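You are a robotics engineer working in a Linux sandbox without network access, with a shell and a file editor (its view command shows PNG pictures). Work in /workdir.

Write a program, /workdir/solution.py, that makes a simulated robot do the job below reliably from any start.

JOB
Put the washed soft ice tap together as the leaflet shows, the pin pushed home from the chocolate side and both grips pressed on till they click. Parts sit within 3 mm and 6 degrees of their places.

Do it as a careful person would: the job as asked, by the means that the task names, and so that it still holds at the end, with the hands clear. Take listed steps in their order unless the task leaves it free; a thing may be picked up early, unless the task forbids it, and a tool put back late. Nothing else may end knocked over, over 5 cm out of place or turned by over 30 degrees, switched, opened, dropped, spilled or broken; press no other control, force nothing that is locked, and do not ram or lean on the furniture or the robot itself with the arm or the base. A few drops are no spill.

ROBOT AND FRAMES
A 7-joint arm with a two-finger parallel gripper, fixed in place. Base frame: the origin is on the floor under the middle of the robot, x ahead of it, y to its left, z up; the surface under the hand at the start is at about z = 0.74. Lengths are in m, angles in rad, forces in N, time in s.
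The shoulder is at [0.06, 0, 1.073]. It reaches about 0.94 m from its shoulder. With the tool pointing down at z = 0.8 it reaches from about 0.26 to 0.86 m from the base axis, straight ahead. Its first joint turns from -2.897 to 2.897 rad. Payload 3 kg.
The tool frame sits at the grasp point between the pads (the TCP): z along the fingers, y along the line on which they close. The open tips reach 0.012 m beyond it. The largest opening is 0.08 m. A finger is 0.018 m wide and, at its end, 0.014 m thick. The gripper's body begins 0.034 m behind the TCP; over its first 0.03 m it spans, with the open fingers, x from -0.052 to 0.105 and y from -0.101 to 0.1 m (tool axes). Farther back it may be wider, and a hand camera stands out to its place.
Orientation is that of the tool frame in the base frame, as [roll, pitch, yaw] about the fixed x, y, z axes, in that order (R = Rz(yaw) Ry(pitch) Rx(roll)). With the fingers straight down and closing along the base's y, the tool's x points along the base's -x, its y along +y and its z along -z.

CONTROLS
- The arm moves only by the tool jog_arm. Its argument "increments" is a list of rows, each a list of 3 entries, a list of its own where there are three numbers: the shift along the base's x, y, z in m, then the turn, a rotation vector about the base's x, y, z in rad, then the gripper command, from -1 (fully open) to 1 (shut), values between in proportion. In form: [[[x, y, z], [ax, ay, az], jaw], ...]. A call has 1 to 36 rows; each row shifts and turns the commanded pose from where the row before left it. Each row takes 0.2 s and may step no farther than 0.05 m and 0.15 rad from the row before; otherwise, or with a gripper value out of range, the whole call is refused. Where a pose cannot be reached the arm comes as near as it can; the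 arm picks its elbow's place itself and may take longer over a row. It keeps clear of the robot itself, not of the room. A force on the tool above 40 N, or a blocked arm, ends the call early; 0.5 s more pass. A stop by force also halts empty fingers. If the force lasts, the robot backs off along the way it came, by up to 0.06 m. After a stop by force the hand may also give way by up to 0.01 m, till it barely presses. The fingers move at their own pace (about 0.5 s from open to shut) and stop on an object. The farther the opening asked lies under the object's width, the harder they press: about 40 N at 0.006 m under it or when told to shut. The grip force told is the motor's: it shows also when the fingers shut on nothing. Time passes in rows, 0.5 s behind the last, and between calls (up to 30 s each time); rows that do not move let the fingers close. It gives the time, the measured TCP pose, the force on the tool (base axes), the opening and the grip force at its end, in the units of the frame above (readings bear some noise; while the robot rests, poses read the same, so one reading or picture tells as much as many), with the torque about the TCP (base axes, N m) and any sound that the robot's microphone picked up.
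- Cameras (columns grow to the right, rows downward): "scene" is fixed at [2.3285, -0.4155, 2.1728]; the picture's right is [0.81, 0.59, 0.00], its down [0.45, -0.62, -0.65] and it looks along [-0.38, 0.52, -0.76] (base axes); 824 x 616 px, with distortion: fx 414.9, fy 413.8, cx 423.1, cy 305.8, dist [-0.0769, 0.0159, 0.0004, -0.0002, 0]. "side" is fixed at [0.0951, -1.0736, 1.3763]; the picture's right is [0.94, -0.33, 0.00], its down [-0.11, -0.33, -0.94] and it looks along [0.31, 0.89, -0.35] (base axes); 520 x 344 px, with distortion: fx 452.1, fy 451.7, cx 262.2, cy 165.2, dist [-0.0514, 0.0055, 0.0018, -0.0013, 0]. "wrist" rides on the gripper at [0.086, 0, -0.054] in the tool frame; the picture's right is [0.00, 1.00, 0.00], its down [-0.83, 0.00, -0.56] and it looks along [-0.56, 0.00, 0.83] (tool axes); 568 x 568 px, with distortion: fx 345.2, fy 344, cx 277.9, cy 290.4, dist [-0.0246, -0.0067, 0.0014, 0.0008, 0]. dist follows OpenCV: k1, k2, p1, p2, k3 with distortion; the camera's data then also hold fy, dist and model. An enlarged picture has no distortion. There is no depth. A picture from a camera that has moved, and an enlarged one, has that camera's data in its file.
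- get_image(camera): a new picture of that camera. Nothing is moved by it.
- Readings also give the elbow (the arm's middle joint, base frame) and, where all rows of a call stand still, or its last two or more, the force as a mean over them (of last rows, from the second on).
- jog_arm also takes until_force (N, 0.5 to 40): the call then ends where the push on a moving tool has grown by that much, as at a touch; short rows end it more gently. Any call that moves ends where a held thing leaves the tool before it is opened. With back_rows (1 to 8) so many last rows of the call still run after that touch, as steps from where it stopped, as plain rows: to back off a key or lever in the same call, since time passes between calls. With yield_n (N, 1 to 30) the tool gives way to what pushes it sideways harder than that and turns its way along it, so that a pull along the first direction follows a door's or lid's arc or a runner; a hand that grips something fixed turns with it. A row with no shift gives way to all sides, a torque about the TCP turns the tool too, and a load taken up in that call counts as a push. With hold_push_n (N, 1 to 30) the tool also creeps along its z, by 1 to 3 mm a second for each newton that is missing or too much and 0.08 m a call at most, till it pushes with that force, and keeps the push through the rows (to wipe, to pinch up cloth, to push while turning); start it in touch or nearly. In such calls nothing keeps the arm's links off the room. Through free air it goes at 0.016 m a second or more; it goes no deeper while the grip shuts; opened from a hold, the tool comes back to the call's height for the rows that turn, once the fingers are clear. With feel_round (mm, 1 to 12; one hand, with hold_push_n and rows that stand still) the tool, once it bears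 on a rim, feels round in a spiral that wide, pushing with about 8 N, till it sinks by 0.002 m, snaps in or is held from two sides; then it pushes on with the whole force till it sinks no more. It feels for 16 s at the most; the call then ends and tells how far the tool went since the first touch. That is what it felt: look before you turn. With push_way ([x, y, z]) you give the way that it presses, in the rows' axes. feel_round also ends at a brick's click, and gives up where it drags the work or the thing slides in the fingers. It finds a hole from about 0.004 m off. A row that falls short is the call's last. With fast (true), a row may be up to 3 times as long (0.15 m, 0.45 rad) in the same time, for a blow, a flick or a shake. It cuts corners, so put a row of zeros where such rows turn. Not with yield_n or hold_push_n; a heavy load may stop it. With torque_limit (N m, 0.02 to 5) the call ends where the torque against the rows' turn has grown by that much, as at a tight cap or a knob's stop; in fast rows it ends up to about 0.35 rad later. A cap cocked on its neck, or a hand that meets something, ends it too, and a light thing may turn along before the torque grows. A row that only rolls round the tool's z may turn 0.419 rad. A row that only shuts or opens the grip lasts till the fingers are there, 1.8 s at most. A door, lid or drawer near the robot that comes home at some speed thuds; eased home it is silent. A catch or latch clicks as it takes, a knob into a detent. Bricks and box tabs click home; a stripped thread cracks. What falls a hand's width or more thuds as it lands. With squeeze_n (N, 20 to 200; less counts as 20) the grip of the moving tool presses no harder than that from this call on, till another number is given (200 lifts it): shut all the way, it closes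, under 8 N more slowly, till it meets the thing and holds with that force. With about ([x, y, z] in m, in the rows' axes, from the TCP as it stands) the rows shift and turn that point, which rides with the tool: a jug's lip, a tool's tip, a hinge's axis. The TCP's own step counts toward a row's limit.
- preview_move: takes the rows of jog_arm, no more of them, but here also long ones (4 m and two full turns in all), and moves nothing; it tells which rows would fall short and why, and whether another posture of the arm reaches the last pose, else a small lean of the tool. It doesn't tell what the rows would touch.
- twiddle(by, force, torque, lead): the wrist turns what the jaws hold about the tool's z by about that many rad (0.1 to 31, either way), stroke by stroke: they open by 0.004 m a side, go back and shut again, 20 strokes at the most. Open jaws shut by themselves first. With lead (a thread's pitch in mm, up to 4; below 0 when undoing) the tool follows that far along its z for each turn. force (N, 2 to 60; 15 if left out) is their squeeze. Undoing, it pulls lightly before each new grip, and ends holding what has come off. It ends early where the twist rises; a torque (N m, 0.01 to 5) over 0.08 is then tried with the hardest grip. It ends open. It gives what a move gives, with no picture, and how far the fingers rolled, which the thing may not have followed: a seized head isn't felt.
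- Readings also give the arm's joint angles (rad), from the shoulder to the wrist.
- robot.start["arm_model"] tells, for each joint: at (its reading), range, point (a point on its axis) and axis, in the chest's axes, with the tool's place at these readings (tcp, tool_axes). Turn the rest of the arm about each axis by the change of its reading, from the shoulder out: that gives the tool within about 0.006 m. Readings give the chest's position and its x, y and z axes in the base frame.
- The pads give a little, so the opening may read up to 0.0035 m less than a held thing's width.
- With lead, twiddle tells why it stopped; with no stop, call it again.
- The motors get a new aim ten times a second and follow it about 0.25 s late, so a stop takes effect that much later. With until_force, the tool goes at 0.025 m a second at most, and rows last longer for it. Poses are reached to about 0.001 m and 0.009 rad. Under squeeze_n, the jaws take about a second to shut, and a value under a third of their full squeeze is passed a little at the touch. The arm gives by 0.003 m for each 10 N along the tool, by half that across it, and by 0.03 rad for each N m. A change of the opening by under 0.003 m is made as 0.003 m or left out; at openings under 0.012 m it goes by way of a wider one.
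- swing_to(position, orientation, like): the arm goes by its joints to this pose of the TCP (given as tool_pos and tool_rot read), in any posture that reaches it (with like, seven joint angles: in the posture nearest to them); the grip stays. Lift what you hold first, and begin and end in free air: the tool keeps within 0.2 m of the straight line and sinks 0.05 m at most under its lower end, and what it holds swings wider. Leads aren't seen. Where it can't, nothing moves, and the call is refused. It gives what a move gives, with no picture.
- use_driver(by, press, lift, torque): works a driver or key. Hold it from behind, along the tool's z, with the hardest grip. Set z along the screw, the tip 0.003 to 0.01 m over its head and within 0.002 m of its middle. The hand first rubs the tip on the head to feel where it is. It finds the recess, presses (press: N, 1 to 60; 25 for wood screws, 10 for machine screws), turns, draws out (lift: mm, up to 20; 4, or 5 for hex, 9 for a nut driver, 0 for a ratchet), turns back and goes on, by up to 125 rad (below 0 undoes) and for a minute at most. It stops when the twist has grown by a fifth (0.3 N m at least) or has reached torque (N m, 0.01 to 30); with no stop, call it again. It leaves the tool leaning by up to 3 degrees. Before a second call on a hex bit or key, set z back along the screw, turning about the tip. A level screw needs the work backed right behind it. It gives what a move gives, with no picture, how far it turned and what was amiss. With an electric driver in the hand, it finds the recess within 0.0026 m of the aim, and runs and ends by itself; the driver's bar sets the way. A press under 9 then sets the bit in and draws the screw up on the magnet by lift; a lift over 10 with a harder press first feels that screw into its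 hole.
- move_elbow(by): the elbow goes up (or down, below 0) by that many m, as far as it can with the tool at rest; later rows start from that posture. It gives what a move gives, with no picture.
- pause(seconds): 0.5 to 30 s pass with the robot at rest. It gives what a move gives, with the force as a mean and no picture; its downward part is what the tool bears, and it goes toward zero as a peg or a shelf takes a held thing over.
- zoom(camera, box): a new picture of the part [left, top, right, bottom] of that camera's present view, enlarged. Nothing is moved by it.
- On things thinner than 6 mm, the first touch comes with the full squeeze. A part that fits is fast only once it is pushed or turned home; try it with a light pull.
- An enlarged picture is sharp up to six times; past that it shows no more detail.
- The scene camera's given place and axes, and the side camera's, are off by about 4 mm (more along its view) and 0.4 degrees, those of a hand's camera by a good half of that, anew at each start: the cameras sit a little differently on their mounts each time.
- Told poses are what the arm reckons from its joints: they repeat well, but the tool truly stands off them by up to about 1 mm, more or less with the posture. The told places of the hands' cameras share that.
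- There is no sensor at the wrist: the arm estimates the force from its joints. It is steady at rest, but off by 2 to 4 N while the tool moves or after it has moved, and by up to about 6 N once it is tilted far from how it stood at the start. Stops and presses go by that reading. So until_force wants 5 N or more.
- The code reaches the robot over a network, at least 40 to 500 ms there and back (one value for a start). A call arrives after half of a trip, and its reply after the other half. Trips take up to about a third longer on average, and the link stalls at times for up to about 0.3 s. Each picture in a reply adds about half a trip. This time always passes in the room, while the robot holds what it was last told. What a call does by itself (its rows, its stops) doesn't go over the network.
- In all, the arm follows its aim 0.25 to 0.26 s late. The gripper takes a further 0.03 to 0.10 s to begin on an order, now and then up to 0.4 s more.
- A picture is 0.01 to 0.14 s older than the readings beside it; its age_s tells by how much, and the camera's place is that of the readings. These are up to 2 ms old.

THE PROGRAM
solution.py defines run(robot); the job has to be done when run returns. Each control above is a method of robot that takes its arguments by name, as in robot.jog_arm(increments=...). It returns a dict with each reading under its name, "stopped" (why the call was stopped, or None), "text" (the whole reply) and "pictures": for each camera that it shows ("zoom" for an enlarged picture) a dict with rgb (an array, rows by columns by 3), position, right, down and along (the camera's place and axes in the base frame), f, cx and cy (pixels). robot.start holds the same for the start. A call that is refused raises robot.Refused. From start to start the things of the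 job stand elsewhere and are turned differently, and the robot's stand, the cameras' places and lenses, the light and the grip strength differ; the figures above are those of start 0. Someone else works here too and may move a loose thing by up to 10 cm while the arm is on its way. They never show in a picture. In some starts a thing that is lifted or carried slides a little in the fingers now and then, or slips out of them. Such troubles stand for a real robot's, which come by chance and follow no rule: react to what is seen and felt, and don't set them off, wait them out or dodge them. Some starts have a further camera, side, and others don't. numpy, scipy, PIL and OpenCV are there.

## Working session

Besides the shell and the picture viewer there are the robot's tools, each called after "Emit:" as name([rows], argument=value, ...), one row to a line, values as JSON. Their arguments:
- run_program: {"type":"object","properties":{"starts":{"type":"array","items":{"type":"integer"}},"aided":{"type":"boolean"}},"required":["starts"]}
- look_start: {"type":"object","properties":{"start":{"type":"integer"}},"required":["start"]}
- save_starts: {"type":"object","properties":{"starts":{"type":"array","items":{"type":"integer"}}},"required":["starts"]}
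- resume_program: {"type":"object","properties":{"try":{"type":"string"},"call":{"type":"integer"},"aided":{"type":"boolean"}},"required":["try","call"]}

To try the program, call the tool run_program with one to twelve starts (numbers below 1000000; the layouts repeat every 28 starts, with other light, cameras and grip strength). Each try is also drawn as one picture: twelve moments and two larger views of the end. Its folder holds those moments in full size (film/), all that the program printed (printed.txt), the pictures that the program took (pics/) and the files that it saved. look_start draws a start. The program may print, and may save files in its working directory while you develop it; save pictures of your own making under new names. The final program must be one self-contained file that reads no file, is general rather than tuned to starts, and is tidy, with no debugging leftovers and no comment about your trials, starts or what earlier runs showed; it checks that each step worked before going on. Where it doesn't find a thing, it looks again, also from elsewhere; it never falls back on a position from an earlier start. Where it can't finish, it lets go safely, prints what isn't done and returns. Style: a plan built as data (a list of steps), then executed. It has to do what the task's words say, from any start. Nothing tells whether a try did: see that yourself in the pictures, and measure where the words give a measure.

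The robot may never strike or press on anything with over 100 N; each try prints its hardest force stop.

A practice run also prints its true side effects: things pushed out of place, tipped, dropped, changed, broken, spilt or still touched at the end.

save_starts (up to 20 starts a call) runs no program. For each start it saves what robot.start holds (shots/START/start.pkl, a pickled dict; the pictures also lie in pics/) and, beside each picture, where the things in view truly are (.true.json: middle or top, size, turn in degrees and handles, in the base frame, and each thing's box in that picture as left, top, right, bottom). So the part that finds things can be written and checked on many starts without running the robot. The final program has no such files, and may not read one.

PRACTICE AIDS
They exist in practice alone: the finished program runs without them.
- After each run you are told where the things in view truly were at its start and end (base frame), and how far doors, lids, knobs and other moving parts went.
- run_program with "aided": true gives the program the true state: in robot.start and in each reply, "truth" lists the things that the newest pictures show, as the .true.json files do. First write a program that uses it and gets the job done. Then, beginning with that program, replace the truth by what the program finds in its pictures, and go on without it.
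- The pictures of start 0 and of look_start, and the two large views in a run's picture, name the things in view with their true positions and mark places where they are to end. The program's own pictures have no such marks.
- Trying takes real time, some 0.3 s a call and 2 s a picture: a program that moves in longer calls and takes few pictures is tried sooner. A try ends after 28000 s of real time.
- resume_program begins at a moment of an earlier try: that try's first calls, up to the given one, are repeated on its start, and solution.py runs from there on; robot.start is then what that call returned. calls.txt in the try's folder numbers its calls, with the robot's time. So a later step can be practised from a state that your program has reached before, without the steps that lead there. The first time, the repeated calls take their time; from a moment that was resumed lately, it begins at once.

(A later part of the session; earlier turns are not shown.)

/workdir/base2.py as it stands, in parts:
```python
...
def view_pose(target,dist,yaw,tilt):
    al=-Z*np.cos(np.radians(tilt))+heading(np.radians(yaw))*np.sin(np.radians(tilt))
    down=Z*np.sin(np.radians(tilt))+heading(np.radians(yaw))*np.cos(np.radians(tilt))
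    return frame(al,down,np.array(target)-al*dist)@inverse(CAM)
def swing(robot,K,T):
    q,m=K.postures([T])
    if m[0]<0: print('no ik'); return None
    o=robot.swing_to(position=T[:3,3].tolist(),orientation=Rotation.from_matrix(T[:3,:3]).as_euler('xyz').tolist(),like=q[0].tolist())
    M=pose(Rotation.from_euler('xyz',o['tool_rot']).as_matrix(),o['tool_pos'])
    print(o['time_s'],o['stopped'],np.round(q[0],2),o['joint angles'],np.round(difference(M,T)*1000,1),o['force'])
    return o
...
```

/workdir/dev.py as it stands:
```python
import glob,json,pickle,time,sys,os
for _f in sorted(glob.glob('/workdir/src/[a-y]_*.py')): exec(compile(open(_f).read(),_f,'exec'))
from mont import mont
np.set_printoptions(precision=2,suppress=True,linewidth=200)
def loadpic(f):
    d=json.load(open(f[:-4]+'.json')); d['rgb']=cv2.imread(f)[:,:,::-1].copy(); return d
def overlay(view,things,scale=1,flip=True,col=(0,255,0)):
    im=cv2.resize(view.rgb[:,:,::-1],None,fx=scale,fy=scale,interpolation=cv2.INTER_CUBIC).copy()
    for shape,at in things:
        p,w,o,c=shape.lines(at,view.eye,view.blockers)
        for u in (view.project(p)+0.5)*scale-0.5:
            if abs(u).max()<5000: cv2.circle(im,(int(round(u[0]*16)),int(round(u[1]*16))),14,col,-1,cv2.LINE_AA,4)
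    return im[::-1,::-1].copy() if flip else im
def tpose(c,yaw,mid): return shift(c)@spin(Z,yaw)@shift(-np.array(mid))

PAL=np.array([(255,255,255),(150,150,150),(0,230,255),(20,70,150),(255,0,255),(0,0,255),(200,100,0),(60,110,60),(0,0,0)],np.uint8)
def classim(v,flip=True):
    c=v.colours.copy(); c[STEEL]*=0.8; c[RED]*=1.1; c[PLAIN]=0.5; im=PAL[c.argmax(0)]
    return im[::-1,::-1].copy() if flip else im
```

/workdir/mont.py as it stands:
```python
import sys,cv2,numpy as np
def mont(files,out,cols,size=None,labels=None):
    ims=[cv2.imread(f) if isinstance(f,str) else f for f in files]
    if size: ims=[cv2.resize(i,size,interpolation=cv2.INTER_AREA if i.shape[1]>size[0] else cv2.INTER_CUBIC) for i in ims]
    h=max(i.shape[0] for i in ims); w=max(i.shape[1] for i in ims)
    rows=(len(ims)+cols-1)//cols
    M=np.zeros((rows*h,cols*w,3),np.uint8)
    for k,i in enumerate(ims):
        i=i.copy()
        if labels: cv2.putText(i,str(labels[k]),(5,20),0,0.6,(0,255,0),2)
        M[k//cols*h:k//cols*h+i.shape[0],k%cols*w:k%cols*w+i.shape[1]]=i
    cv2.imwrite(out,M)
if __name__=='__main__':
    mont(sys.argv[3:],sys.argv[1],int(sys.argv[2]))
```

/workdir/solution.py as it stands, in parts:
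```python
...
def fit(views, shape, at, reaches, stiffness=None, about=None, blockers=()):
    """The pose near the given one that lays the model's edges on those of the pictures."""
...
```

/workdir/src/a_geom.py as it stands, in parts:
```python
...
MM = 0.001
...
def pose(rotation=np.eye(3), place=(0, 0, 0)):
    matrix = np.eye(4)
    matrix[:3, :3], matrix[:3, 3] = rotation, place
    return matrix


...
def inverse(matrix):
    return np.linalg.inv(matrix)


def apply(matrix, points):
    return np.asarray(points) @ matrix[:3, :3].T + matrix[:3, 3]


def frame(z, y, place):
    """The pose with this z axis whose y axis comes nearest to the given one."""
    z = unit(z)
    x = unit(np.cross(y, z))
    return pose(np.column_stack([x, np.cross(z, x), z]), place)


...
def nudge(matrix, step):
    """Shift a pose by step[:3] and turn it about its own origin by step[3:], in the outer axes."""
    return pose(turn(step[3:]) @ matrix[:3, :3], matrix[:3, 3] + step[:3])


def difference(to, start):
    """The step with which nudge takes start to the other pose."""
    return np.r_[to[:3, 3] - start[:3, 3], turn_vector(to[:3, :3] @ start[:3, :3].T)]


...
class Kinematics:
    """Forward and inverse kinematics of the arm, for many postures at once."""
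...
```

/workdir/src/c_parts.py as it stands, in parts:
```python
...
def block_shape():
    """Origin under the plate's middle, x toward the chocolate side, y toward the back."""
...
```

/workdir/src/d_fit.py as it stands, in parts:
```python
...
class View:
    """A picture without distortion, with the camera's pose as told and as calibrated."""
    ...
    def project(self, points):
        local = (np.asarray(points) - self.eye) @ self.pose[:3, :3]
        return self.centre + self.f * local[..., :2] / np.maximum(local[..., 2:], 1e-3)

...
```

```bash
cd /workdir; head -c 7000 summ.txt; echo; cat shots/0/pics/*wrist*.true.json 2>/dev/null | head -c 3000; ls shots/0 shots/0/pics; ls runs
```

```text
== 0 [0.4941, 0.0032, 1.0833] [3.141, 0.0, 3.139] ['scene', 'wrist', 'side'] [-0.0001, 0.0001, 1.073]
    chocolate lever [0.639, -0.101, 0.789] [0.018, 0.054, 0.078] 63.0 0 [0.75, 0.828]
    draw valve [0.656, 0.357, 0.789] [0.024, 0.024, 0.078] 0.0 0 [0.75, 0.828]
    draw valve [0.664, 0.4, 0.789] [0.024, 0.024, 0.078] -123.0 0 [0.75, 0.828]
    lever board [0.595, -0.075, 0.752] [0.17, 0.15, 0.024] -90.0 0 [0.74, 0.764]
    lever grip [0.47, 0.372, 0.754] [0.025, 0.025, 0.028] 79.0 180 [0.74, 0.768]
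    lever grip [0.601, 0.272, 0.752] [0.025, 0.025, 0.028] 166.0 87 [0.737, 0.767]
    pivot pin [0.551, -0.081, 0.762] [0.129, 0.018, 0.018] -90.0 11 [0.751, 0.773]
    soft ice tap block [0.642, 0.143, 0.8] [0.17, 0.13, 0.119] -161.0 0 [0.74, 0.859]
    vanilla lever [0.667, -0.011, 0.789] [0.018, 0.054, 0.078] -145.0 0 [0.75, 0.828]
== 1 [0.1542, 0.534, 1.0562] [3.142, 0.0, 3.141] ['scene', 'wrist', 'side'] [0.0001, -0.0, 1.0731]
    chocolate lever [0.574, 0.434, 0.789] [0.018, 0.054, 0.078] -139.0 0 [0.75, 0.828]
    draw valve [0.071, 0.759, 0.752] [0.024, 0.024, 0.078] -136.0 90 [0.738, 0.766]
    draw valve [0.309, 0.764, 0.752] [0.024, 0.024, 0.078] -45.0 90 [0.735, 0.768]
    lever grip [0.145, 0.694, 0.764] [0.025, 0.025, 0.028] -110.0 0 [0.75, 0.778]
    lever grip [0.197, 0.643, 0.764] [0.025, 0.025, 0.028] -98.0 0 [0.75, 0.778]
    pivot pin [0.473, 0.377, 0.762] [0.129, 0.018, 0.018] -55.0 11 [0.751, 0.773]
    soft ice tap block [0.365, 0.644, 0.8] [0.17, 0.13, 0.119] 54.0 0 [0.74, 0.859]
    valve board [0.198, 0.714, 0.751] [0.15, 0.15, 0.022] -45.0 0 [0.74, 0.762]
    vanilla lever [0.505, 0.454, 0.789] [0.018, 0.054, 0.078] -55.0 0 [0.75, 0.828]
== 2 [0.0428, 0.4868, 1.0765] [-3.142, 0.0, -3.14] ['scene', 'wrist', 'side'] [0.0, -0.0001, 1.073]
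    chocolate lever [0.626, 0.455, 0.789] [0.018, 0.054, 0.078] 68.0 0 [0.75, 0.828]
    draw valve [0.148, 0.822, 0.752] [0.024, 0.024, 0.078] 39.0 90 [0.737, 0.767]
    draw valve [0.245, 0.734, 0.789] [0.024, 0.024, 0.078] 38.0 0 [0.75, 0.828]
    lever grip [0.114, 0.739, 0.752] [0.025, 0.025, 0.028] -43.0 87 [0.737, 0.767]
    lever grip [0.177, 0.694, 0.764] [0.025, 0.025, 0.028] 127.0 0 [0.75, 0.778]
    pivot pin [0.517, 0.403, 0.762] [0.129, 0.018, 0.018] -45.0 11 [0.751, 0.773]
    soft ice tap block [0.438, 0.626, 0.8] [0.17, 0.13, 0.119] 27.0 0 [0.74, 0.859]
    vanilla lever [0.483, 0.561, 0.759] [0.018, 0.054, 0.078] 133.0 75 [0.74, 0.778]
== 3 [0.2777, 0.3934, 1.1289] [3.142, -0.002, 3.138] ['scene', 'wrist', 'side'] [0.0, -0.0, 1.0729]
    chocolate lever [0.562, -0.098, 0.789] [0.018, 0.054, 0.078] -97.0 0 [0.75, 0.828]
    draw valve [0.515, 0.485, 0.752] [0.024, 0.024, 0.078] 0.0 90 [0.738, 0.766]
    draw valve [0.6, 0.292, 0.789] [0.024, 0.024, 0.078] -15.0 0 [0.75, 0.828]
    lever grip [0.391, 0.424, 0.752] [0.025, 0.025, 0.028] 89.0 87 [0.735, 0.769]
    lever grip [0.508, 0.381, 0.764] [0.025, 0.025, 0.028] -91.0 0 [0.75, 0.778]
    pivot pin [0.495, -0.065, 0.762] [0.129, 0.018, 0.018] -97.0 11 [0.751, 0.773]
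    soft ice tap block [0.573, 0.156, 0.8] [0.17, 0.13, 0.119] 62.0 0 [0.74, 0.859]
    vanilla lever [0.556, -0.034, 0.789] [0.018, 0.054, 0.078] 53.0 0 [0.75, 0.828]
== 4 [0.4411, -0.2019, 1.0595] [-3.141, 0.0, 3.142] ['scene', 'wrist', 'side'] [-0.0, -0.0, 1.0731]
    chocolate lever [0.608, -0.093, 0.789] [0.018, 0.054, 0.078] 172.0 0 [0.75, 0.828]
    draw valve [0.548, 0.389, 0.789] [0.024, 0.024, 0.078] 36.0 0 [0.75, 0.828]
    draw valve [0.65, 0.445, 0.789] [0.024, 0.024, 0.078] -144.0 0 [0.75, 0.828]
    lever board [0.579, -0.08, 0.752] [0.17, 0.15, 0.024] -94.0 0 [0.74, 0.764]
    lever grip [0.57, 0.332, 0.764] [0.025, 0.025, 0.028] 156.0 0 [0.75, 0.778]
    lever grip [0.746, 0.319, 0.752] [0.025, 0.025, 0.028] -107.0 88 [0.734, 0.77]
    pivot pin [0.535, -0.082, 0.762] [0.129, 0.018, 0.018] -94.0 11 [0.751, 0.773]
    soft ice tap block [0.64, 0.169, 0.8] [0.17, 0.13, 0.119] -76.0 0 [0.74, 0.859]
    vanilla lever [0.657, 0.058, 0.748] [0.018, 0.054, 0.078] -130.0 92 [0.737, 0.759]
== 5 [0.0786, 0.45, 1.0828] [-3.141, 0.0, -3.141] ['scene', 'wrist', 'side'] [-0.0001, -0.0, 1.0731]
    chocolate lever [0.515, 0.397, 0.789] [0.018, 0.054, 0.078] -172.0 0 [0.75, 0.828]
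    draw valve [0.173, 0.722, 0.789] [0.024, 0.024, 0.078] 27.0 0 [0.75, 0.828]
    draw valve [0.295, 0.561, 0.752] [0.024, 0.024, 0.078] 45.0 90 [0.738, 0.766]
    lever grip [0.178, 0.656, 0.764] [0.025, 0.025, 0.028] -157.0 0 [0.75, 0.778]
    lever grip [0.235, 0.677, 0.764] [0.025, 0.025, 0.028] -116.0 0 [0.75, 0.778]
    pivot pin [0.51, 0.329, 0.762] [0.129, 0.018, 0.018] -49.0 11 [0.751, 0.773]
    soft ice tap block [0.438, 0.616, 0.8] [0.17, 0.13, 0.119] -151.0 0 [0.74, 0.859]
    valve board [0.233, 0.679, 0.751] [0.15, 0.15, 0.022] -45.0 0 [0.74, 0.762]
    vanilla lever [0.57, 0.43, 0.789] [0.018, 0.054, 0.078] -3.0 0 [0.75, 0.828]
== 6 [0.3915, 0.1526, 1.0708] [3.14, 0.0, 3.142] ['scene', 'wrist', 'side'] [-0.0002, 0.0001, 1.073]
    chocolate lever [0.595, 0.443, 0.789] [0.018, 0.054, 0.078] -144.0 0 [0.75, 0.828]
    draw valve [0.196, 0.618, 0.752] [0.024, 0.024, 0.078] 138.0 90 [0.738, 0.766]
    draw valve [0.316, 0.834, 0.752] [0.024, 0.024, 0.078] 127.0 90 [0.738, 0.766]
    lever grip [0.139, 0.786, 0.752] [0.025, 0.025, 0.028] 36.0 87 [0.734, 0.77]
    lever grip [0.235, 0.736, 0.764] [0.025, 0.025, 0.028] -121.0 0 [0.75, 0.778]
    pivot pin [0.514, 0.4, 0.762] [0.129, 0.018, 0.018] -40.0 11 [0.751, 0.773]
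    soft ice tap block [0.392, 0.616, 0.8] [0.17, 0.13, 0.119] -108.0 0 [0.74, 0.859]
    vanilla lever [0.52, 0.492, 0.789] [0.018, 0.054, 0.078] 43.0 0 [0.75, 0.828]
== 7 [0.1211, 0.4727, 1.028] [-3.141, 0.0, 3.142] ['scene', 'wrist', 'side'] [0.0, -0.0, 1.0729]
    chocolate lever [0.505, 0.477, 0.779] [0.018, 0.054, 0.078] -54.0 0 [0.74, 0.818]
    draw valve [0.233, 0.57, 0.752] [0.024, 0.024, 0.078] 128.0 90 [0.739, 0.765]
    draw valve [0.352, 0.72, 0.789] [0.024, 0.024, 0.078] 11.0 0 [0.75, 0.828]
    lever grip [0.222, 0.749, 0.764] [0.025, 0.025, 0.028] -16.0 0 [0.75, 0.778]
    lever grip [0.278, 0.836, 0.752] [0.025, 0.025, 0.028] 169.0 87 [0.737, 0.767]
    pivot pin [0.552, 0.368, 0.762] [0.129, 0.018, 0.018] -45.0 11 [0.751, 0.773]
    soft ice tap block [0.452, 0.639, 0.8] [0.17, 0.13, 0.119] -149.0 0 [0.74, 0.859]
    valve board [0.274, 0.714, 0.751] [0.15, 0.15, 0.022] -47.0 0 [0.74, 0.762]
    vanilla lever [0.62, 0.423, 0.789] [0.018, 0.054, 0.078] 114.0 0 [0.75, 0.828]
== 8 [0.473, 0.2066, 1.0984] [-3.14, -0.002, -3.141] ['scene', 'wrist', 'side'] [0.0001, -0.0002, 1.073]
    chocolate lever [0.596, -0.078, 0.789] [0.018, 0.054, 0.078] 17.0 0 [0.75, 0.828]
    draw valve [0.477, 0.406, 0.752] [0.024, 0.024, 0.078] -92.0 90 [0.735, 0.768]
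    draw valve [0.565, 0.384, 0.789] [0.024, 0.024, 0.078] 37.0 0 [0.75, 0.828]
    lever grip [0.586, 0.431, 0.764] [0.025, 0.025, 0.028] 2.0 0 [0.75, 0.778]
    lever grip [0.588, 0.333, 0.764] [0.025, 0.025, 0.028] -
{"time_s": 0.0, "things": [{"name": "soft ice tap block", "centre": [0.642, 0.143, 0.8], "size": [0.17, 0.13, 0.119], "yaw": -161.0, "tilt": 0, "foot_top_z": [0.74, 0.859], "box": [321, 196, 443, 355]}, {"name": "draw valve", "centre": [0.664, 0.4, 0.789], "size": [0.024, 0.024, 0.078], "yaw": -123.0, "tilt": 0, "foot_top_z": [0.75, 0.828], "box": [560, 280, 582, 304]}, {"name": "vanilla lever", "centre": [0.667, -0.011, 0.789], "size": [0.018, 0.054, 0.078], "yaw": -145.0, "tilt": 0, "foot_top_z": [0.75, 0.828], "box": [248, 276, 288, 320]}, {"name": "draw valve", "centre": [0.656, 0.357, 0.789], "size": [0.024, 0.024, 0.078], "yaw": 0.0, "tilt": 0, "foot_top_z": [0.75, 0.828], "box": [530, 274, 582, 324]}, {"name": "chocolate lever", "centre": [0.639, -0.101, 0.789], "size": [0.018, 0.054, 0.078], "yaw": 63.0, "tilt": 0, "foot_top_z": [0.75, 0.828], "box": [178, 251, 213, 317]}, {"name": "pivot pin", "centre": [0.551, -0.081, 0.762], "size": [0.129, 0.018, 0.018], "yaw": -90.0, "tilt": 11, "foot_top_z": [0.751, 0.773], "box": [147, 201, 262, 218]}, {"name": "lever grip", "centre": [0.47, 0.372, 0.754], "size": [0.025, 0.025, 0.028], "yaw": 79.0, "tilt": 180, "foot_top_z": [0.74, 0.768]}, {"name": "lever grip", "centre": [0.601, 0.272, 0.752], "size": [0.025, 0.025, 0.028], "yaw": 166.0, "tilt": 87, "foot_top_z": [0.737, 0.767], "box": [479, 235, 509, 255]}, {"name": "lever board", "centre": [0.595, -0.075, 0.752], "size": [0.17, 0.15, 0.024], "yaw": -90.0, "tilt": 0, "foot_top_z": [0.74, 0.764], "box": [135, 178, 285, 289]}]}shots/0:
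pics
start.pkl

shots/0/pics:
000_scene.json
000_scene.png
000_scene.true.json
000_side.json
000_side.png
000_side.true.json
000_wrist.json
000_wrist.png
000_wrist.true.json
003_start0
004_start0
005_start0
006_start0
007_start0
007_start13
007_start19
007_start2
008_start0
008_start1
008_start2
008_start3
008_start4
008_start5
008_start6
008_start7
008_start8
008_start9
```

View /workdir/start0/pics/000_side.png

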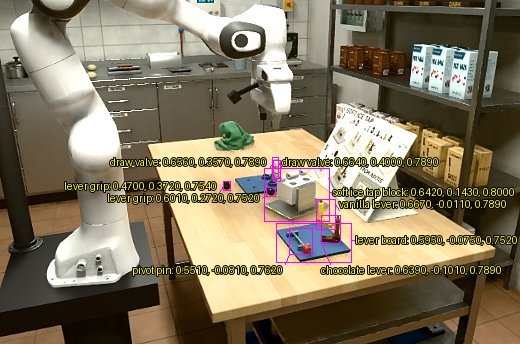

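View /workdir/start0/pics/000_wrist.png

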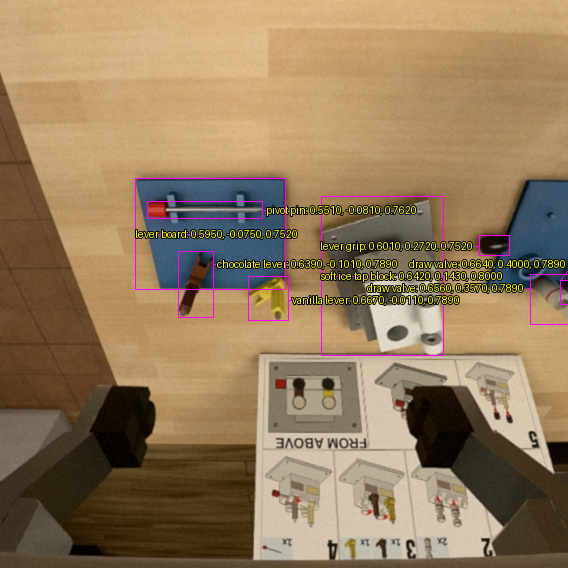

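```bash
cd /workdir; cat src/a_geom.py base2.py > solution.py; cat >> solution.py <<'E'
def M(o): return pose(Rotation.from_euler('xyz',o['tool_rot']).as_matrix(),o['tool_pos'])
def run(robot):
    np.set_printoptions(precision=2,suppress=True,linewidth=200)
    K=Kinematics(robot.start)
    T=frame(-Z,Y,[0.42,0.1,0.85])
    o=swing(robot,K,T)
    def jog(tag,rows,**k):
        o=robot.jog_arm(increments=[[list(map(float,r[:3])),list(map(float,r[3:6])),float(r[6])] for r in rows],**k)
        print(tag,o['time_s'],difference(M(o),T)*1000,o['force'],o['grip_width'],o['grasp_force'],o['stopped'])
        return o
    for i in range(2): jog('zero',[[0,0,0,0,0,0,-1]])
    for i in range(4): jog('+.3x',[[0.0003,0,0,0,0,0,-1]])
    for i in range(3): jog('-.3y',[[0,-0.0003,0,0,0,0,-1]])
    for i in range(2): jog('+3mrad',[[0,0,0,0,0.003,0,-1]])
    o=jog('50y',[[0,0.025,0,0,0,0,-1]]*2)
    o=jog('-50y',[[0,-0.025,0,0,0,0,-1]]*2)
    for i in range(3): o=jog('corr',[np.r_[difference(T,M(o)),-1]])
    o=jog('jaw0',[[0,0,0,0,0,0,0]])
    o=jog('jaw.5',[[0,0,0,0,0,0,.5]])
    o=jog('jaw1',[[0,0,0,0,0,0,1]])
    o=jog('down',[[0,0,-0.03,0,0,0,1]]*3)
    o=jog('touch',[[0,0,-0.001,0,0,0,1]]*20,until_force=6)
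    print(o['text']); print([k for k in o])
    o=jog('zero',[[0,0,0,0,0,0,1]]*2)
    o=jog('-1',[[0,0,-0.001,0,0,0,1]])
    o=jog('-1',[[0,0,-0.001,0,0,0,1]])
    o=jog('-2',[[0,0,-0.002,0,0,0,1]])
    o=jog('up',[[0,0,0.012,0,0,0,1]])
    o=jog('touch',[[0,0,-0.003,0,0,0,1]]*10,until_force=15)
    print(o['text'])
    o=jog('up',[[0,0,0.04,0,0,0,1]]*2)
E
```

```text
(no output)
```

Emit:
run_program(starts=[0])

```text
start 0: the program ran to its end; ended at 30 s after 29 calls; force stops 1, the hardest at 40 N; side effects: none; picture: runs/009_start0/film.png
truly, at the start (base frame, m): soft ice tap block middle [0.642, 0.143, 0.8], turned -161.0 degrees; draw valve middle [0.664, 0.4, 0.789], turned -123.0 degrees; vanilla lever middle [0.667, -0.011, 0.789], turned -145.0 degrees; draw valve middle [0.656, 0.357, 0.789], turned 0.0 degrees; chocolate lever middle [0.639, -0.101, 0.789], turned 63.0 degrees; pivot pin middle [0.551, -0.081, 0.762], turned -90.0 degrees; lever grip middle [0.47, 0.372, 0.754], turned 79.0 degrees; lever grip middle [0.601, 0.272, 0.752], turned 166.0 degrees; lever board middle [0.595, -0.075, 0.752], turned -90.0 degrees
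truly, at the end (base frame, m): soft ice tap block middle [0.642, 0.143, 0.8], turned -161.0 degrees; draw valve middle [0.664, 0.4, 0.789], turned -123.0 degrees; vanilla lever middle [0.667, -0.011, 0.789], turned -145.0 degrees; draw valve middle [0.656, 0.357, 0.789], turned 0.0 degrees; chocolate lever middle [0.639, -0.101, 0.789], turned 63.0 degrees; pivot pin middle [0.551, -0.081, 0.762], turned -90.0 degrees; lever grip middle [0.47, 0.372, 0.754], turned 79.0 degrees; lever grip middle [0.601, 0.272, 0.752], turned 166.0 degrees; lever board middle [0.595, -0.075, 0.752], turned -90.0 degrees; valve board middle [0.595, 0.365, 0.751], turned -90.0 degrees; beech peg middle [0.51, -0.025, 0.426], turned -90.0 degrees
] [-0.3, -0.3, -1.5] 0.0 31.3 None
down 20.1 [  1.    -0.2  -90.7   -0.6    2.     3.59] [-0.2, 0.6, -2.6] 0.0 30.5 None
touch 22.7 [  0.8    0.1  -97.3   -0.59  -0.     3.59] [-0.7, 0.5, -1.5] 0.0 31.0 stopped in row 10: the force on the tool changed by as much as was asked; the commanded pose now lies on the row's line, as far along as the tool got
time_s: 22.7
tool_pos: [0.4208, 0.1001, 0.7527]
tool_rot: [-3.141, 0.0, -3.138]
force: [-0.7, 0.5, -1.5]
torque: [-0.2, 0.03, 0.06]
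grip_width: 0.0
grasp_force: 31.0
joint angles: [0.276, 0.36, -0.002, 2.742, 0.012, 0.04, 0.258]
elbow: [0.241, 0.0511, 1.34]
joints allow a turn about the tool's z of: [2.618, -4.887]
chest position: [-0.0001, 0.0001, 1.073]
chest axes: [[1.0, 0.0, 0.0], [0.0, 1.0, 0.0], [0.0, 0.0, 1.0]]
stopped in row 10: the force on the tool changed by as much as was asked; the commanded pose now lies on the row's line, as far along as the tool got
['stopped', 'text', 'time_s', 'tool_pos', 'tool_rot', 'force', 'torque', 'grip_width', 'grasp_force', 'joint angles', 'elbow', "joints allow a turn about the tool's z of", 'chest position', 'chest axes', 'stopped in row 10', 'pictures']
zero 23.8 [  0.8    0.1  -97.4   -0.59  -0.     3.59] [-0.6, 0.5, -1.3] 0.0 31.0 None
-1 24.6 [  0.8    0.1  -97.4   -0.59  -0.     3.59] [-1.3, 0.3, 1.1] 0.0 30.9 None
-1 25.5 [  0.8    0.1  -97.4   -0.59  -0.     3.59] [-2.2, 0.1, 4.1] 0.0 30.6 None
-2 26.3 [  0.8    0.1  -97.4   -0.59  -0.     3.59] [-3.8, -0.3, 10.5] 0.0 31.3 None
up 27.3 [  0.4    0.   -89.4   -0.59  -0.     3.59] [0.5, -0.5, -3.3] 0.0 30.3 None
touch 28.8 [  1.     0.7  -97.5   -0.59  -0.     3.59] [1.0, 0.0, -1.3] 0.0 0.1 stopped in row 5: the force on the tool passed its limit at 40 N (the readings are from after the stop); the commanded pose is now the measured one
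time_s: 28.8
tool_pos: [0.421, 0.1007, 0.7525]
tool_rot: [-3.141, 0.0, -3.138]
force: [1.0, 0.0, -1.3]
torque: [0.06, -0.01, 0.15]
grip_width: 0.0
grasp_force: 0.1
joint angles: [0.276, 0.36, -0.002, 2.74, 0.012, 0.04, 0.258]
elbow: [0.241, 0.0511, 1.3399]
joints allow a turn about the tool's z of: [2.618, -4.887]
chest position: [-0.0001, 0.0001, 1.073]
chest axes: [[1.0, 0.0, 0.0], [0.0, 1.0, 0.0], [0.0, 0.0, 1.0]]
stops so far: 1, the hardest at 40 N
stopped in row 5: the force on the tool passed its limit at 40 N (the readings are from after the stop); the commanded pose is now the measured one
up 29.8 [  0.5    0.8  -17.4   -0.4   -4.     4.59] [-0.2, 0.3, -2.3] 0.0 0.1 None
```

```bash
cd /workdir; head -22 runs/009_start0/printed.txt | cut -c1-200; python3 -c "
import pickle,numpy as np
s=pickle.load(open('shots/0/start.pkl','rb')); print(s['arm_model'])"
```

```text
1.8 None [ 0.27 -0.01  0.    2.81 -0.    0.35  0.27] [0.199, -0.014, 0.073, 2.81, 0.002, 0.344, 0.272] [ 0.2  0.2 -0.1  0.6 -2.  -2.6] [1.1, 0.2, -0.9]
zero 2.6 [ 0.3   0.2   0.    0.59 -0.   -2.59] [1.1, 0.4, -0.8] 0.0801 0.1 None
zero 3.5 [ 0.3   0.2   0.    0.59 -0.   -2.59] [1.0, 0.3, -0.8] 0.0801 0.1 None
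+.3x 4.3 [ 0.3   0.2   0.    0.59 -0.   -2.59] [1.1, 0.2, -0.8] 0.0801 0.0 None
+.3x 5.1 [ 0.3   0.2   0.    0.59 -0.   -2.59] [1.1, 0.3, -0.7] 0.0801 0.1 None
+.3x 6.0 [ 0.3   0.2   0.    0.59 -0.   -2.59] [1.0, 0.2, -0.8] 0.0801 0.0 None
+.3x 6.8 [ 1.1  -0.2   0.    0.59 -0.   -2.59] [1.1, 0.4, -1.1] 0.0801 0.0 None
-.3y 7.6 [ 1.1   0.    0.    0.59 -0.   -2.59] [1.2, 0.5, -1.1] 0.0801 0.1 None
-.3y 8.4 [ 1.1   0.    0.    0.59 -0.   -2.59] [1.2, 0.5, -1.1] 0.0801 0.1 None
-.3y 9.3 [ 1.7  -0.7   0.    0.59 -0.   -2.59] [0.7, 0.3, -1.2] 0.0801 0.0 None
+3mrad 10.1 [ 1.7  -0.7   0.    0.59 -0.   -2.59] [0.7, 0.3, -1.2] 0.0801 0.0 None
+3mrad 10.9 [ 1.7  -0.7   0.    0.59 -0.   -2.59] [0.7, 0.3, -1.1] 0.0801 0.1 None
50y 12.2 [ 0.8 49.3 -0.1  1.6  5.  -3.6] [0.4, -0.8, -1.3] 0.0801 0.0 None
-50y 13.3 [ 1.1  -1.4   0.1   5.6   4.99 -3.61] [0.4, 0.4, -2.5] 0.0801 0.0 None
corr 14.1 [-0.1   0.8   0.2  -4.59 -0.01  4.59] [-0.2, -0.1, -1.6] 0.0801 0.1 None
corr 14.9 [-0.7  -0.4   0.3  -3.59  0.01 -3.59] [-0.6, 0.1, -1.4] 0.0801 0.1 None
corr 15.7 [ 1.    0.2  -1.    3.58  5.01  4.58] [-0.4, -0.2, -1.6] 0.0801 0.0 None
jaw0 16.8 [ 1.    0.2  -1.    3.58  5.01  4.58] [-0.4, -0.2, -1.6] 0.04 0.0 None
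jaw.5 17.8 [ 1.    0.2  -1.    3.58  5.01  4.58] [-0.3, -0.2, -1.6] 0.02 0.2 None
jaw1 18.8 [ 1.    0.2  -1.    3.58  5.01  4.58] [-0.3, -0.3, -1.5] 0.0 31.3 None
down 20.1 [  1.    -0.2  -90.7   -0.6    2.     3.59] [-0.2, 0.6, -2.6] 0.0 30.5 None
touch 22.7 [  0.8    0.1  -97.3   -0.59  -0.     3.59] [-0.7, 0.5, -1.5] 0.0 31.0 stopped in row 10: the force on the tool changed by as much as was asked; the commanded pose now lies on the row's lin
{'at': [0.00436, -0.35256, 0.00227, 2.41274, 0.00175, 1.08106, 0.00698], 'range': [[-2.86234, 2.86234], [-1.72788, 1.72788], [-2.86234, 2.86234], [0.10472, 3.03687], [-2.86234, 2.86234], [-0.57596, 3.12414], [-3.64774, 2.07694]], 'point': [[0.06, 0.0, 0.0], [0.06, 0.0, 0.0], [-0.0491, -0.0005, 0.2966], [0.0283, 0.0, 0.3251], [0.406, 0.0024, 0.2173], [0.406, 0.0024, 0.2173], [0.4941, 0.003, 0.1104]], 'axis': [[0.0, 0.0, 1.0], [-0.0044, 1.0, 0.0], [-0.3452, -0.0015, 0.9385], [-0.0065, 1.0, -0.0008], [0.8826, 0.0054, -0.4701], [-0.0057, 1.0, 0.0008], [0.0002, 0.0008, -1.0]], 'slides': [False, False, False, False, False, False, False], 'tcp': [0.4941, 0.0031, 0.0104], 'tool_axes': [[-1.0, 0.0013, -0.0002], [0.0013, 1.0, 0.0008], [0.0002, 0.0008, -1.0]]}
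```

```bash
cd /workdir; cat src/a_geom.py base2.py > solution.py; cat >> solution.py <<'E'
def M(o): return pose(Rotation.from_euler('xyz',o['tool_rot']).as_matrix(),o['tool_pos'])
def run(robot):
    np.set_printoptions(precision=2,suppress=True,linewidth=200)
    K=Kinematics(robot.start)
    B=np.array([0.642,0.143,0.84])
    T=view_pose(B,0.2,10,20)
    o=swing(robot,K,T)
    L=[]
    def jog(tag,rows,**k):
        o=robot.jog_arm(increments=[[list(map(float,r[:3])),list(map(float,r[3:6])),float(r[6])] for r in rows],**k)
        z=robot.zoom(camera='wrist',box=[184,190,384,390])
        L.append((tag,rows,o,z))
        return o
    jog('zero',[[0,0,0,0,0,0,-1]])
    for i in range(9): jog('+.25y',[[0,0.00025,0,0,0,0,-1]])
    for i in range(9): jog('-.25y',[[0,-0.00025,0,0,0,0,-1]])
    jog('+20x',[[0.005,0,0,0,0,0,-1]]*4)
    jog('zero',[[0,0,0,0,0,0,-1]]*3)
    jog('-20x',[[-0.005,0,0,0,0,0,-1]]*4)
    jog('zero',[[0,0,0,0,0,0,-1]]*3)
    jog('+10z',[[0,0,0.002,0,0,0,-1]]*5)
    jog('-10z',[[0,0,-0.002,0,0,0,-1]]*5)
    jog('+10y',[[0,0.002,0,0,0,0,-1]]*5)
    jog('-10y',[[0,-0.002,0,0,0,0,-1]]*5)
    import pickle; pickle.dump((T,L),open('L.pkl','wb'))
E
```

```text
(no output)
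```

Emit:
run_program(starts=[0])

```text
start 0: the program ran to its end; ended at 36 s after 55 calls; force stops 0; side effects: none; picture: runs/010_start0/film.png
truly, at the start (base frame, m): soft ice tap block middle [0.642, 0.143, 0.8], turned -161.0 degrees; draw valve middle [0.664, 0.4, 0.789], turned -123.0 degrees; vanilla lever middle [0.667, -0.011, 0.789], turned -145.0 degrees; draw valve middle [0.656, 0.357, 0.789], turned 0.0 degrees; chocolate lever middle [0.639, -0.101, 0.789], turned 63.0 degrees; pivot pin middle [0.551, -0.081, 0.762], turned -90.0 degrees; lever grip middle [0.47, 0.372, 0.754], turned 79.0 degrees; lever grip middle [0.601, 0.272, 0.752], turned 166.0 degrees; lever board middle [0.595, -0.075, 0.752], turned -90.0 degrees
truly, at the end (base frame, m): soft ice tap block middle [0.642, 0.143, 0.8], turned -161.0 degrees; draw valve middle [0.664, 0.4, 0.789], turned -123.0 degrees; vanilla lever middle [0.667, -0.011, 0.789], turned -145.0 degrees; draw valve middle [0.656, 0.357, 0.789], turned 0.0 degrees; chocolate lever middle [0.639, -0.101, 0.789], turned 63.0 degrees; pivot pin middle [0.551, -0.081, 0.762], turned -90.0 degrees; lever grip middle [0.47, 0.372, 0.754], turned 79.0 degrees; lever grip middle [0.601, 0.272, 0.752], turned 166.0 degrees; soft ice tap leaflet middle [0.896, 0.181, 0.873], turned -91.0 degrees; lever board middle [0.595, -0.075, 0.752], turned -90.0 degrees; valve board middle [0.595, 0.365, 0.751], turned -90.0 degrees
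2.0 None [ 0.24  0.42 -0.    1.76  0.02  1.21  0.05] [0.23, 0.419, 0.007, 1.761, 0.016, 1.208, 0.059] [ 0.2  0.7 -0.2  1.7 -0.8 -4.3] [0.2, 0.2, -0.8]
```

```bash
cd /workdir; cat > t6.py <<'E'
from dev import *
T,L=pickle.load(open('runs/010_start0/L.pkl','rb'))
corr=pickle.load(open('corr0.pkl','rb'))
if isinstance(corr,tuple): corr=corr[-1]
blk=block_shape(); at=tpose([0.642,0.143,0.74],-161,[0,0,0])
def M(o): return pose(Rotation.from_euler('xyz',o['tool_rot']).as_matrix(),o['tool_pos'])
c=np.zeros(3)
v0=None
for tag,rows,o,z in L:
    c+=np.sum(rows,0)[:3]
    v=View(z['pictures']['zoom'],corr)
    if v0 is None:
        v0=v; at=fit([v],blk,at,(4,2,1,.6,.4)); P=apply(at,[0,0,0.1])
    a=fit([v],blk,at,(2,1,.6,.4,.3),about=P)
    print(tag,'cmd',c*1000,'read',difference(M(o),T)*1000,'camtold',(v.eye-v0.eye)*1000,'blk',(apply(a,[0,0,0.1])-P)*1000,z['pictures']['zoom'].get('age_s'))
E
python3 t6.py
```

```text
zero cmd [0. 0. 0.] read [ 0.14  0.29  0.05  2.22 -3.71 -3.33] camtold [0. 0. 0.] blk [-0. -0.  0.] 0.046
+.25y cmd [0.   0.25 0.  ] read [ 0.14  0.29  0.15  2.22 -3.71 -3.33] camtold [0. 0. 0.] blk [0.   0.   0.01] 0.052
+.25y cmd [0.  0.5 0. ] read [ 0.14  0.29  0.05  2.22 -3.71 -3.33] camtold [-0.  0.  0.] blk [ 0.   -0.01  0.01] 0.05
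+.25y cmd [0.   0.75 0.  ] read [ 0.14  0.29  0.05  2.22 -3.71 -3.33] camtold [-0.  0.  0.] blk [ 0.   -0.01  0.  ] 0.048
+.25y cmd [0. 1. 0.] read [-0.46  0.79 -0.05  2.22 -3.71 -3.33] camtold [-0.8  0.8 -0.1] blk [-0.22 -0.11 -0.09] 0.05
+.25y cmd [0.   1.25 0.  ] read [-0.46  0.79  0.05  2.22 -3.71 -3.33] camtold [-0.8  0.8 -0.1] blk [-0.24 -0.04 -0.14] 0.032
+.25y cmd [0.  1.5 0. ] read [-0.46  0.79 -0.05  2.22 -3.71 -3.33] camtold [-0.8  0.8 -0.1] blk [-0.25 -0.04 -0.12] 0.038
+.25y cmd [0.   1.75 0.  ] read [-0.46  0.79 -0.05  2.22 -3.71 -3.33] camtold [-0.8  0.8 -0.1] blk [-0.25 -0.04 -0.12] 0.029
+.25y cmd [0. 2. 0.] read [ 0.44  1.69 -0.05  2.22 -3.71 -3.33] camtold [ 0.2  1.5 -0.1] blk [-0.06  0.08 -0.13] 0.045
+.25y cmd [0.   2.25 0.  ] read [ 0.34  1.69 -0.05  2.22 -3.71 -3.33] camtold [0.2 1.4 0. ] blk [-0.07  0.02 -0.05] 0.033
-.25y cmd [0. 2. 0.] read [ 0.34  1.69 -0.05  2.22 -3.71 -3.33] camtold [ 0.2  1.4 -0.1] blk [-0.06  0.03 -0.13] 0.022
-.25y cmd [0.   1.75 0.  ] read [ 0.34  1.69 -0.05  2.22 -3.71 -3.33] camtold [ 0.2  1.5 -0.1] blk [-0.07  0.1  -0.12] 0.053
-.25y cmd [0.  1.5 0. ] read [ 0.44  1.69 -0.05  2.22 -3.71 -3.33] camtold [ 0.2  1.4 -0.1] blk [-0.07  0.03 -0.14] 0.021
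-.25y cmd [0.   1.25 0.  ] read [-0.46  0.89  0.15  2.22 -3.71 -3.33] camtold [-0.7  0.8  0.1] blk [-0.13  0.02  0.05] 0.037
-.25y cmd [0. 1. 0.] read [-0.56  0.99  0.15  2.22 -3.71 -3.33] camtold [-0.7  0.9  0. ] blk [-0.13  0.08 -0.04] 0.035
-.25y cmd [0.   0.75 0.  ] read [-0.56  0.99  0.15  2.22 -3.71 -3.33] camtold [-0.7  0.9  0. ] blk [-0.14  0.08 -0.03] 0.04
-.25y cmd [0.  0.5 0. ] read [ 0.14  0.09 -0.15  2.22 -3.71 -3.33] camtold [ 0.  -0.1  0.3] blk [-0.05 -0.03  0.25] 0.032
-.25y cmd [0.   0.25 0.  ] read [ 0.04  0.19 -0.15  2.22 -3.71 -3.33] camtold [ 0.  -0.1  0.3] blk [-0.04 -0.07  0.24] 0.034
-.25y cmd [0. 0. 0.] read [ 0.04  0.19 -0.15  2.22 -3.71 -3.33] camtold [ 0.  -0.1  0.3] blk [-0.04 -0.09  0.26] 0.032
+20x cmd [20.  0.  0.] read [19.64  0.29 -0.35  1.87 -1.74 -3.33] camtold [19.3  0.2  0.3] blk [-0.25  0.03  0.42] 0.045
zero cmd [20.  0.  0.] read [19.64  0.49  0.15  2.22 -3.71 -3.33] camtold [19.3  0.2  0.4] blk [-0.3   0.06  0.21] 0.045
-20x cmd [0. 0. 0.] read [ 0.24  0.49  0.05  2.22 -3.71 -3.33] camtold [0.  0.4 0.3] blk [-0.12  0.07  0.24] 0.04
zero cmd [0. 0. 0.] read [ 0.24  0.39 -0.05  2.22 -3.71 -3.33] camtold [0.  0.3 0.2] blk [-0.16  0.01  0.2 ] 0.034
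+10z cmd [ 0.  0. 10.] read [-0.36  0.19  9.85  2.22 -3.71 -3.33] camtold [-0.7 -0.1 10.1] blk [-0.21  0.02  0.15] 0.022
-10z cmd [0. 0. 0.] read [ 0.04  0.09 -0.05  1.87 -1.74 -3.33] camtold [-0.5 -0.2  0. ] blk [-0.21 -0.13 -0.1 ] 0.053
+10y cmd [ 0. 10.  0.] read [-0.16  9.49  0.15  2.22 -3.71 -3.33] camtold [-0.6  9.7  0.3] blk [-0.27  0.08  0.03] 0.028
-10y cmd [0. 0. 0.] read [-0.06  0.09 -0.05  2.22 -3.71 -3.33] camtold [-0.4 -0.2  0.1] blk [-0.24 -0.14 -0.06] 0.036
```

```bash
cd /workdir
cat > src/e_arm.py <<'E'


# ---------------------------------------------------------------- the robot's controls

WIDEST = 80 * MM
CAMERA = frame((-0.5614, 0, 0.8275), (-0.8275, 0, -0.5614), (0.086, 0, -0.054))


class Trouble(Exception):
    """Something didn't go as planned; the step may be tried again."""


class Arm:
    """The arm, the jaws and the hand's camera, worked by poses."""

    def __init__(self, robot):
        self.robot, self.reading = robot, robot.start
        self.kinematics = Kinematics(robot.start)
        self.aim, self.asked = self.tool, self.width
        self.lens = View(robot.start["pictures"]["wrist"])
        self.mount = inverse(self.tool) @ self.lens.told

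    @property
    def tool(self):
        return pose(Rotation.from_euler("xyz", self.reading["tool_rot"]).as_matrix(), self.reading["tool_pos"])

    @property
    def joints(self):
        return np.array(self.reading["joint angles"])

    @property
    def width(self):
        return self.reading["grip_width"]

    @property
    def force(self):
        return np.array(self.reading["force"])

    def rows(self, steps, **options):
        jaw = float(np.clip(1 - 2 * self.asked / WIDEST, -1, 1))
        increments = [[step[:3].tolist(), step[3:].tolist(), jaw] for step in steps]
        self.reading = self.robot.jog_arm(increments=increments, **options)

    def jaws(self, opening):
        self.asked = min(opening, WIDEST)
        self.rows(np.zeros((1, 6)))

    def jog(self, target, pace=12 * MM, **options):
        """Go straight to the target at so many m a row; tell whether nothing stopped the move."""
        whole = difference(target, self.aim)
        count = int(max(np.linalg.norm(whole[:3]) / pace, np.linalg.norm(whole[3:]) / 0.1) + 0.999)
        for done in range(0, count, 36):
            self.rows([whole / count] * min(count - done, 36), **options)
            if self.reading["stopped"]:
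                self.settle(whole)
                return False
        self.aim = target
        return True

    def settle(self, step):
        """Take over the commanded pose that a stop has left."""
        if "row's line" in self.reading["stopped"]:
            share = (self.tool[:3, 3] - self.aim[:3, 3]) @ step[:3] / max(step[:3] @ step[:3], 1e-12)
            self.aim = nudge(self.aim, share * step)
        else:
            self.aim = self.tool

    def swing(self, target, joints):
        orientation = Rotation.from_matrix(target[:3, :3]).as_euler("xyz")
        try:
            self.reading = self.robot.swing_to(position=target[:3, 3].tolist(), orientation=orientation.tolist(),
                                               like=joints.tolist())
        except self.robot.Refused as refusal:
            raise Trouble(f"the arm refused a move: {refusal}") from refusal
        self.aim = self.tool if self.reading["stopped"] else target
        if self.reading["stopped"]:
            raise Trouble(f"a move was stopped: {self.reading['stopped']}")

    def picture(self, around=None):
        """The hand camera's picture, enlarged to a square that holds the given points."""
        if around is None:
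            return self.robot.get_image(camera="wrist")["pictures"]["wrist"]
        self.lens.pose = self.tool @ self.mount
        pixels, size = self.lens.project(around), self.lens.size.min()
        side = int(np.clip(np.ptp(pixels, axis=0).max(), size / 6, size))
        corner = ((pixels.min(0) + pixels.max(0) - side) / 2).clip(0, self.lens.size - side).astype(int)
        return self.robot.zoom(camera="wrist", box=[*corner.tolist(), *(corner + side).tolist()])["pictures"]["zoom"]
E
python3 - <<'E'
import pickle,numpy as np,sys
sys.path.insert(0,'/workdir')
from dev import *
for s in range(0,12):
    st=pickle.load(open(f'/workdir/shots/{s}/start.pkl','rb'))
    T=pose(Rotation.from_euler("xyz", st["tool_rot"]).as_matrix(), st["tool_pos"])
    v=View(st['pictures']['wrist']); print(s,difference(inverse(T)@v.told,CAMERA)*1000,v.f,v.centre,v.size)
E
grep -E "==|block|pin" summ.txt | cut -c1-100 | awk '/==/{printf "\n%s ",$2} /block/{printf " blk %s%s yaw %s",$5,$6,$11} /pin/{printf " pin %s%s yaw %s",$3,$4,$9}' | head -29
```

```text
0 [ 0.6  -0.89 -1.1  -2.28  0.01 -0.31] 345.2 [277.9 290.4] [568 568]
1 [ 0.    0.93 -1.    0.07 -1.53 -1.48] 345.2 [277.9 290.4] [568 568]
2 [-1.3   0.66 -0.8   0.93 -2.39 -0.59] 345.2 [277.9 290.4] [568 568]
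3 [-1.39 -0.13 -0.83 -0.18 -1.64 -0.54] 345.2 [277.9 290.4] [568 568]
4 [-0.1  -1.1  -1.1   0.23 -0.94  0.97] 345.2 [277.9 290.4] [568 568]
5 [ 0.9   0.12 -1.   -1.37 -0.44  0.31] 345.2 [277.9 290.4] [568 568]
6 [-1.1   0.72 -0.9   1.04 -0.09  3.18] 345.2 [277.9 290.4] [568 568]
7 [-1.6   0.5  -0.8  -1.07 -2.8   0.57] 345.2 [277.9 290.4] [568 568]
8 [ 0.91  0.06 -0.83 -1.19 -1.86  1.6 ] 345.2 [277.9 290.4] [568 568]
9 [-1.41 -0.35 -1.07 -0.57 -0.25  1.41] 345.2 [277.9 290.4] [568 568]
10 [ 0.8  -0.22 -0.6   0.14 -0.94  0.79] 345.2 [277.9 290.4] [568 568]
11 [-1.7  -0.39 -1.   -1.68 -0.58 -0.21] 345.2 [277.9 290.4] [568 568]

0  pin [0.551,-0.081, yaw -90.0 blk [0.642,0.143, yaw -161.0
1  pin [0.473,0.377, yaw -55.0 blk [0.365,0.644, yaw 54.0
2  pin [0.517,0.403, yaw -45.0 blk [0.438,0.626, yaw 27.0
3  pin [0.495,-0.065, yaw -97.0 blk [0.573,0.156, yaw 62.0
4  pin [0.535,-0.082, yaw -94.0 blk [0.64,0.169, yaw -76.0
5  pin [0.51,0.329, yaw -49.0 blk [0.438,0.616, yaw -151.0
6  pin [0.514,0.4, yaw -40.0 blk [0.392,0.616, yaw -108.0
7  pin [0.552,0.368, yaw -45.0 blk [0.452,0.639, yaw -149.0
8  pin [0.55,-0.085, yaw -94.0 blk [0.632,0.164, yaw 119.0
9  pin [0.546,-0.092, yaw -96.0 blk [0.661,0.138, yaw 179.0
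10  pin [0.536,-0.122, yaw -95.0 blk [0.697,0.093, yaw 116.0
11  pin [0.462,0.37, yaw -45.0 blk [0.387,0.611, yaw 127.0
12  pin [0.517,0.403, yaw -45.0 blk [0.464,0.672, yaw -175.0
13  pin [0.551,0.019, yaw -90.0 blk [0.558,0.268, yaw 179.0
14  pin [0.55,0.06, yaw -94.0 blk [0.699,0.303, yaw -50.0
15  pin [0.592,0.379, yaw -37.0 blk [0.526,0.644, yaw 119.0
16  pin [0.535,0.064, yaw -81.0 blk [0.699,0.321, yaw -10.0
17  pin [0.482,0.368, yaw -45.0 blk [0.389,0.584, yaw -167.0
18  pin [0.479,0.436, yaw -52.0 blk [0.409,0.722, yaw 116.0
19  pin [0.551,-0.031, yaw -90.0 blk [0.65,0.214, yaw -166.0
20  pin [0.557,0.362, yaw -50.0 blk [0.394,0.542, yaw -120.0
21  pin [0.544,-0.143, yaw -82.0 blk [0.623,0.087, yaw -16.0
22  pin [0.551,-0.032, yaw -85.0 blk [0.607,0.193, yaw -63.0
23  pin [0.481,0.368, yaw -45.0 blk [0.415,0.597, yaw 154.0
24  pin [0.423,0.428, yaw -44.0 blk [0.281,0.66, yaw -175.0
25  pin [0.491,0.43, yaw -38.0 blk [0.321,0.613, yaw -159.0
26  pin [0.551,-0.081, yaw -90.0 blk [0.658,0.144, yaw 58.0
27  pin [0.545,0.073, yaw -91.0 blk [0.619,0.324, yaw -68.0
```

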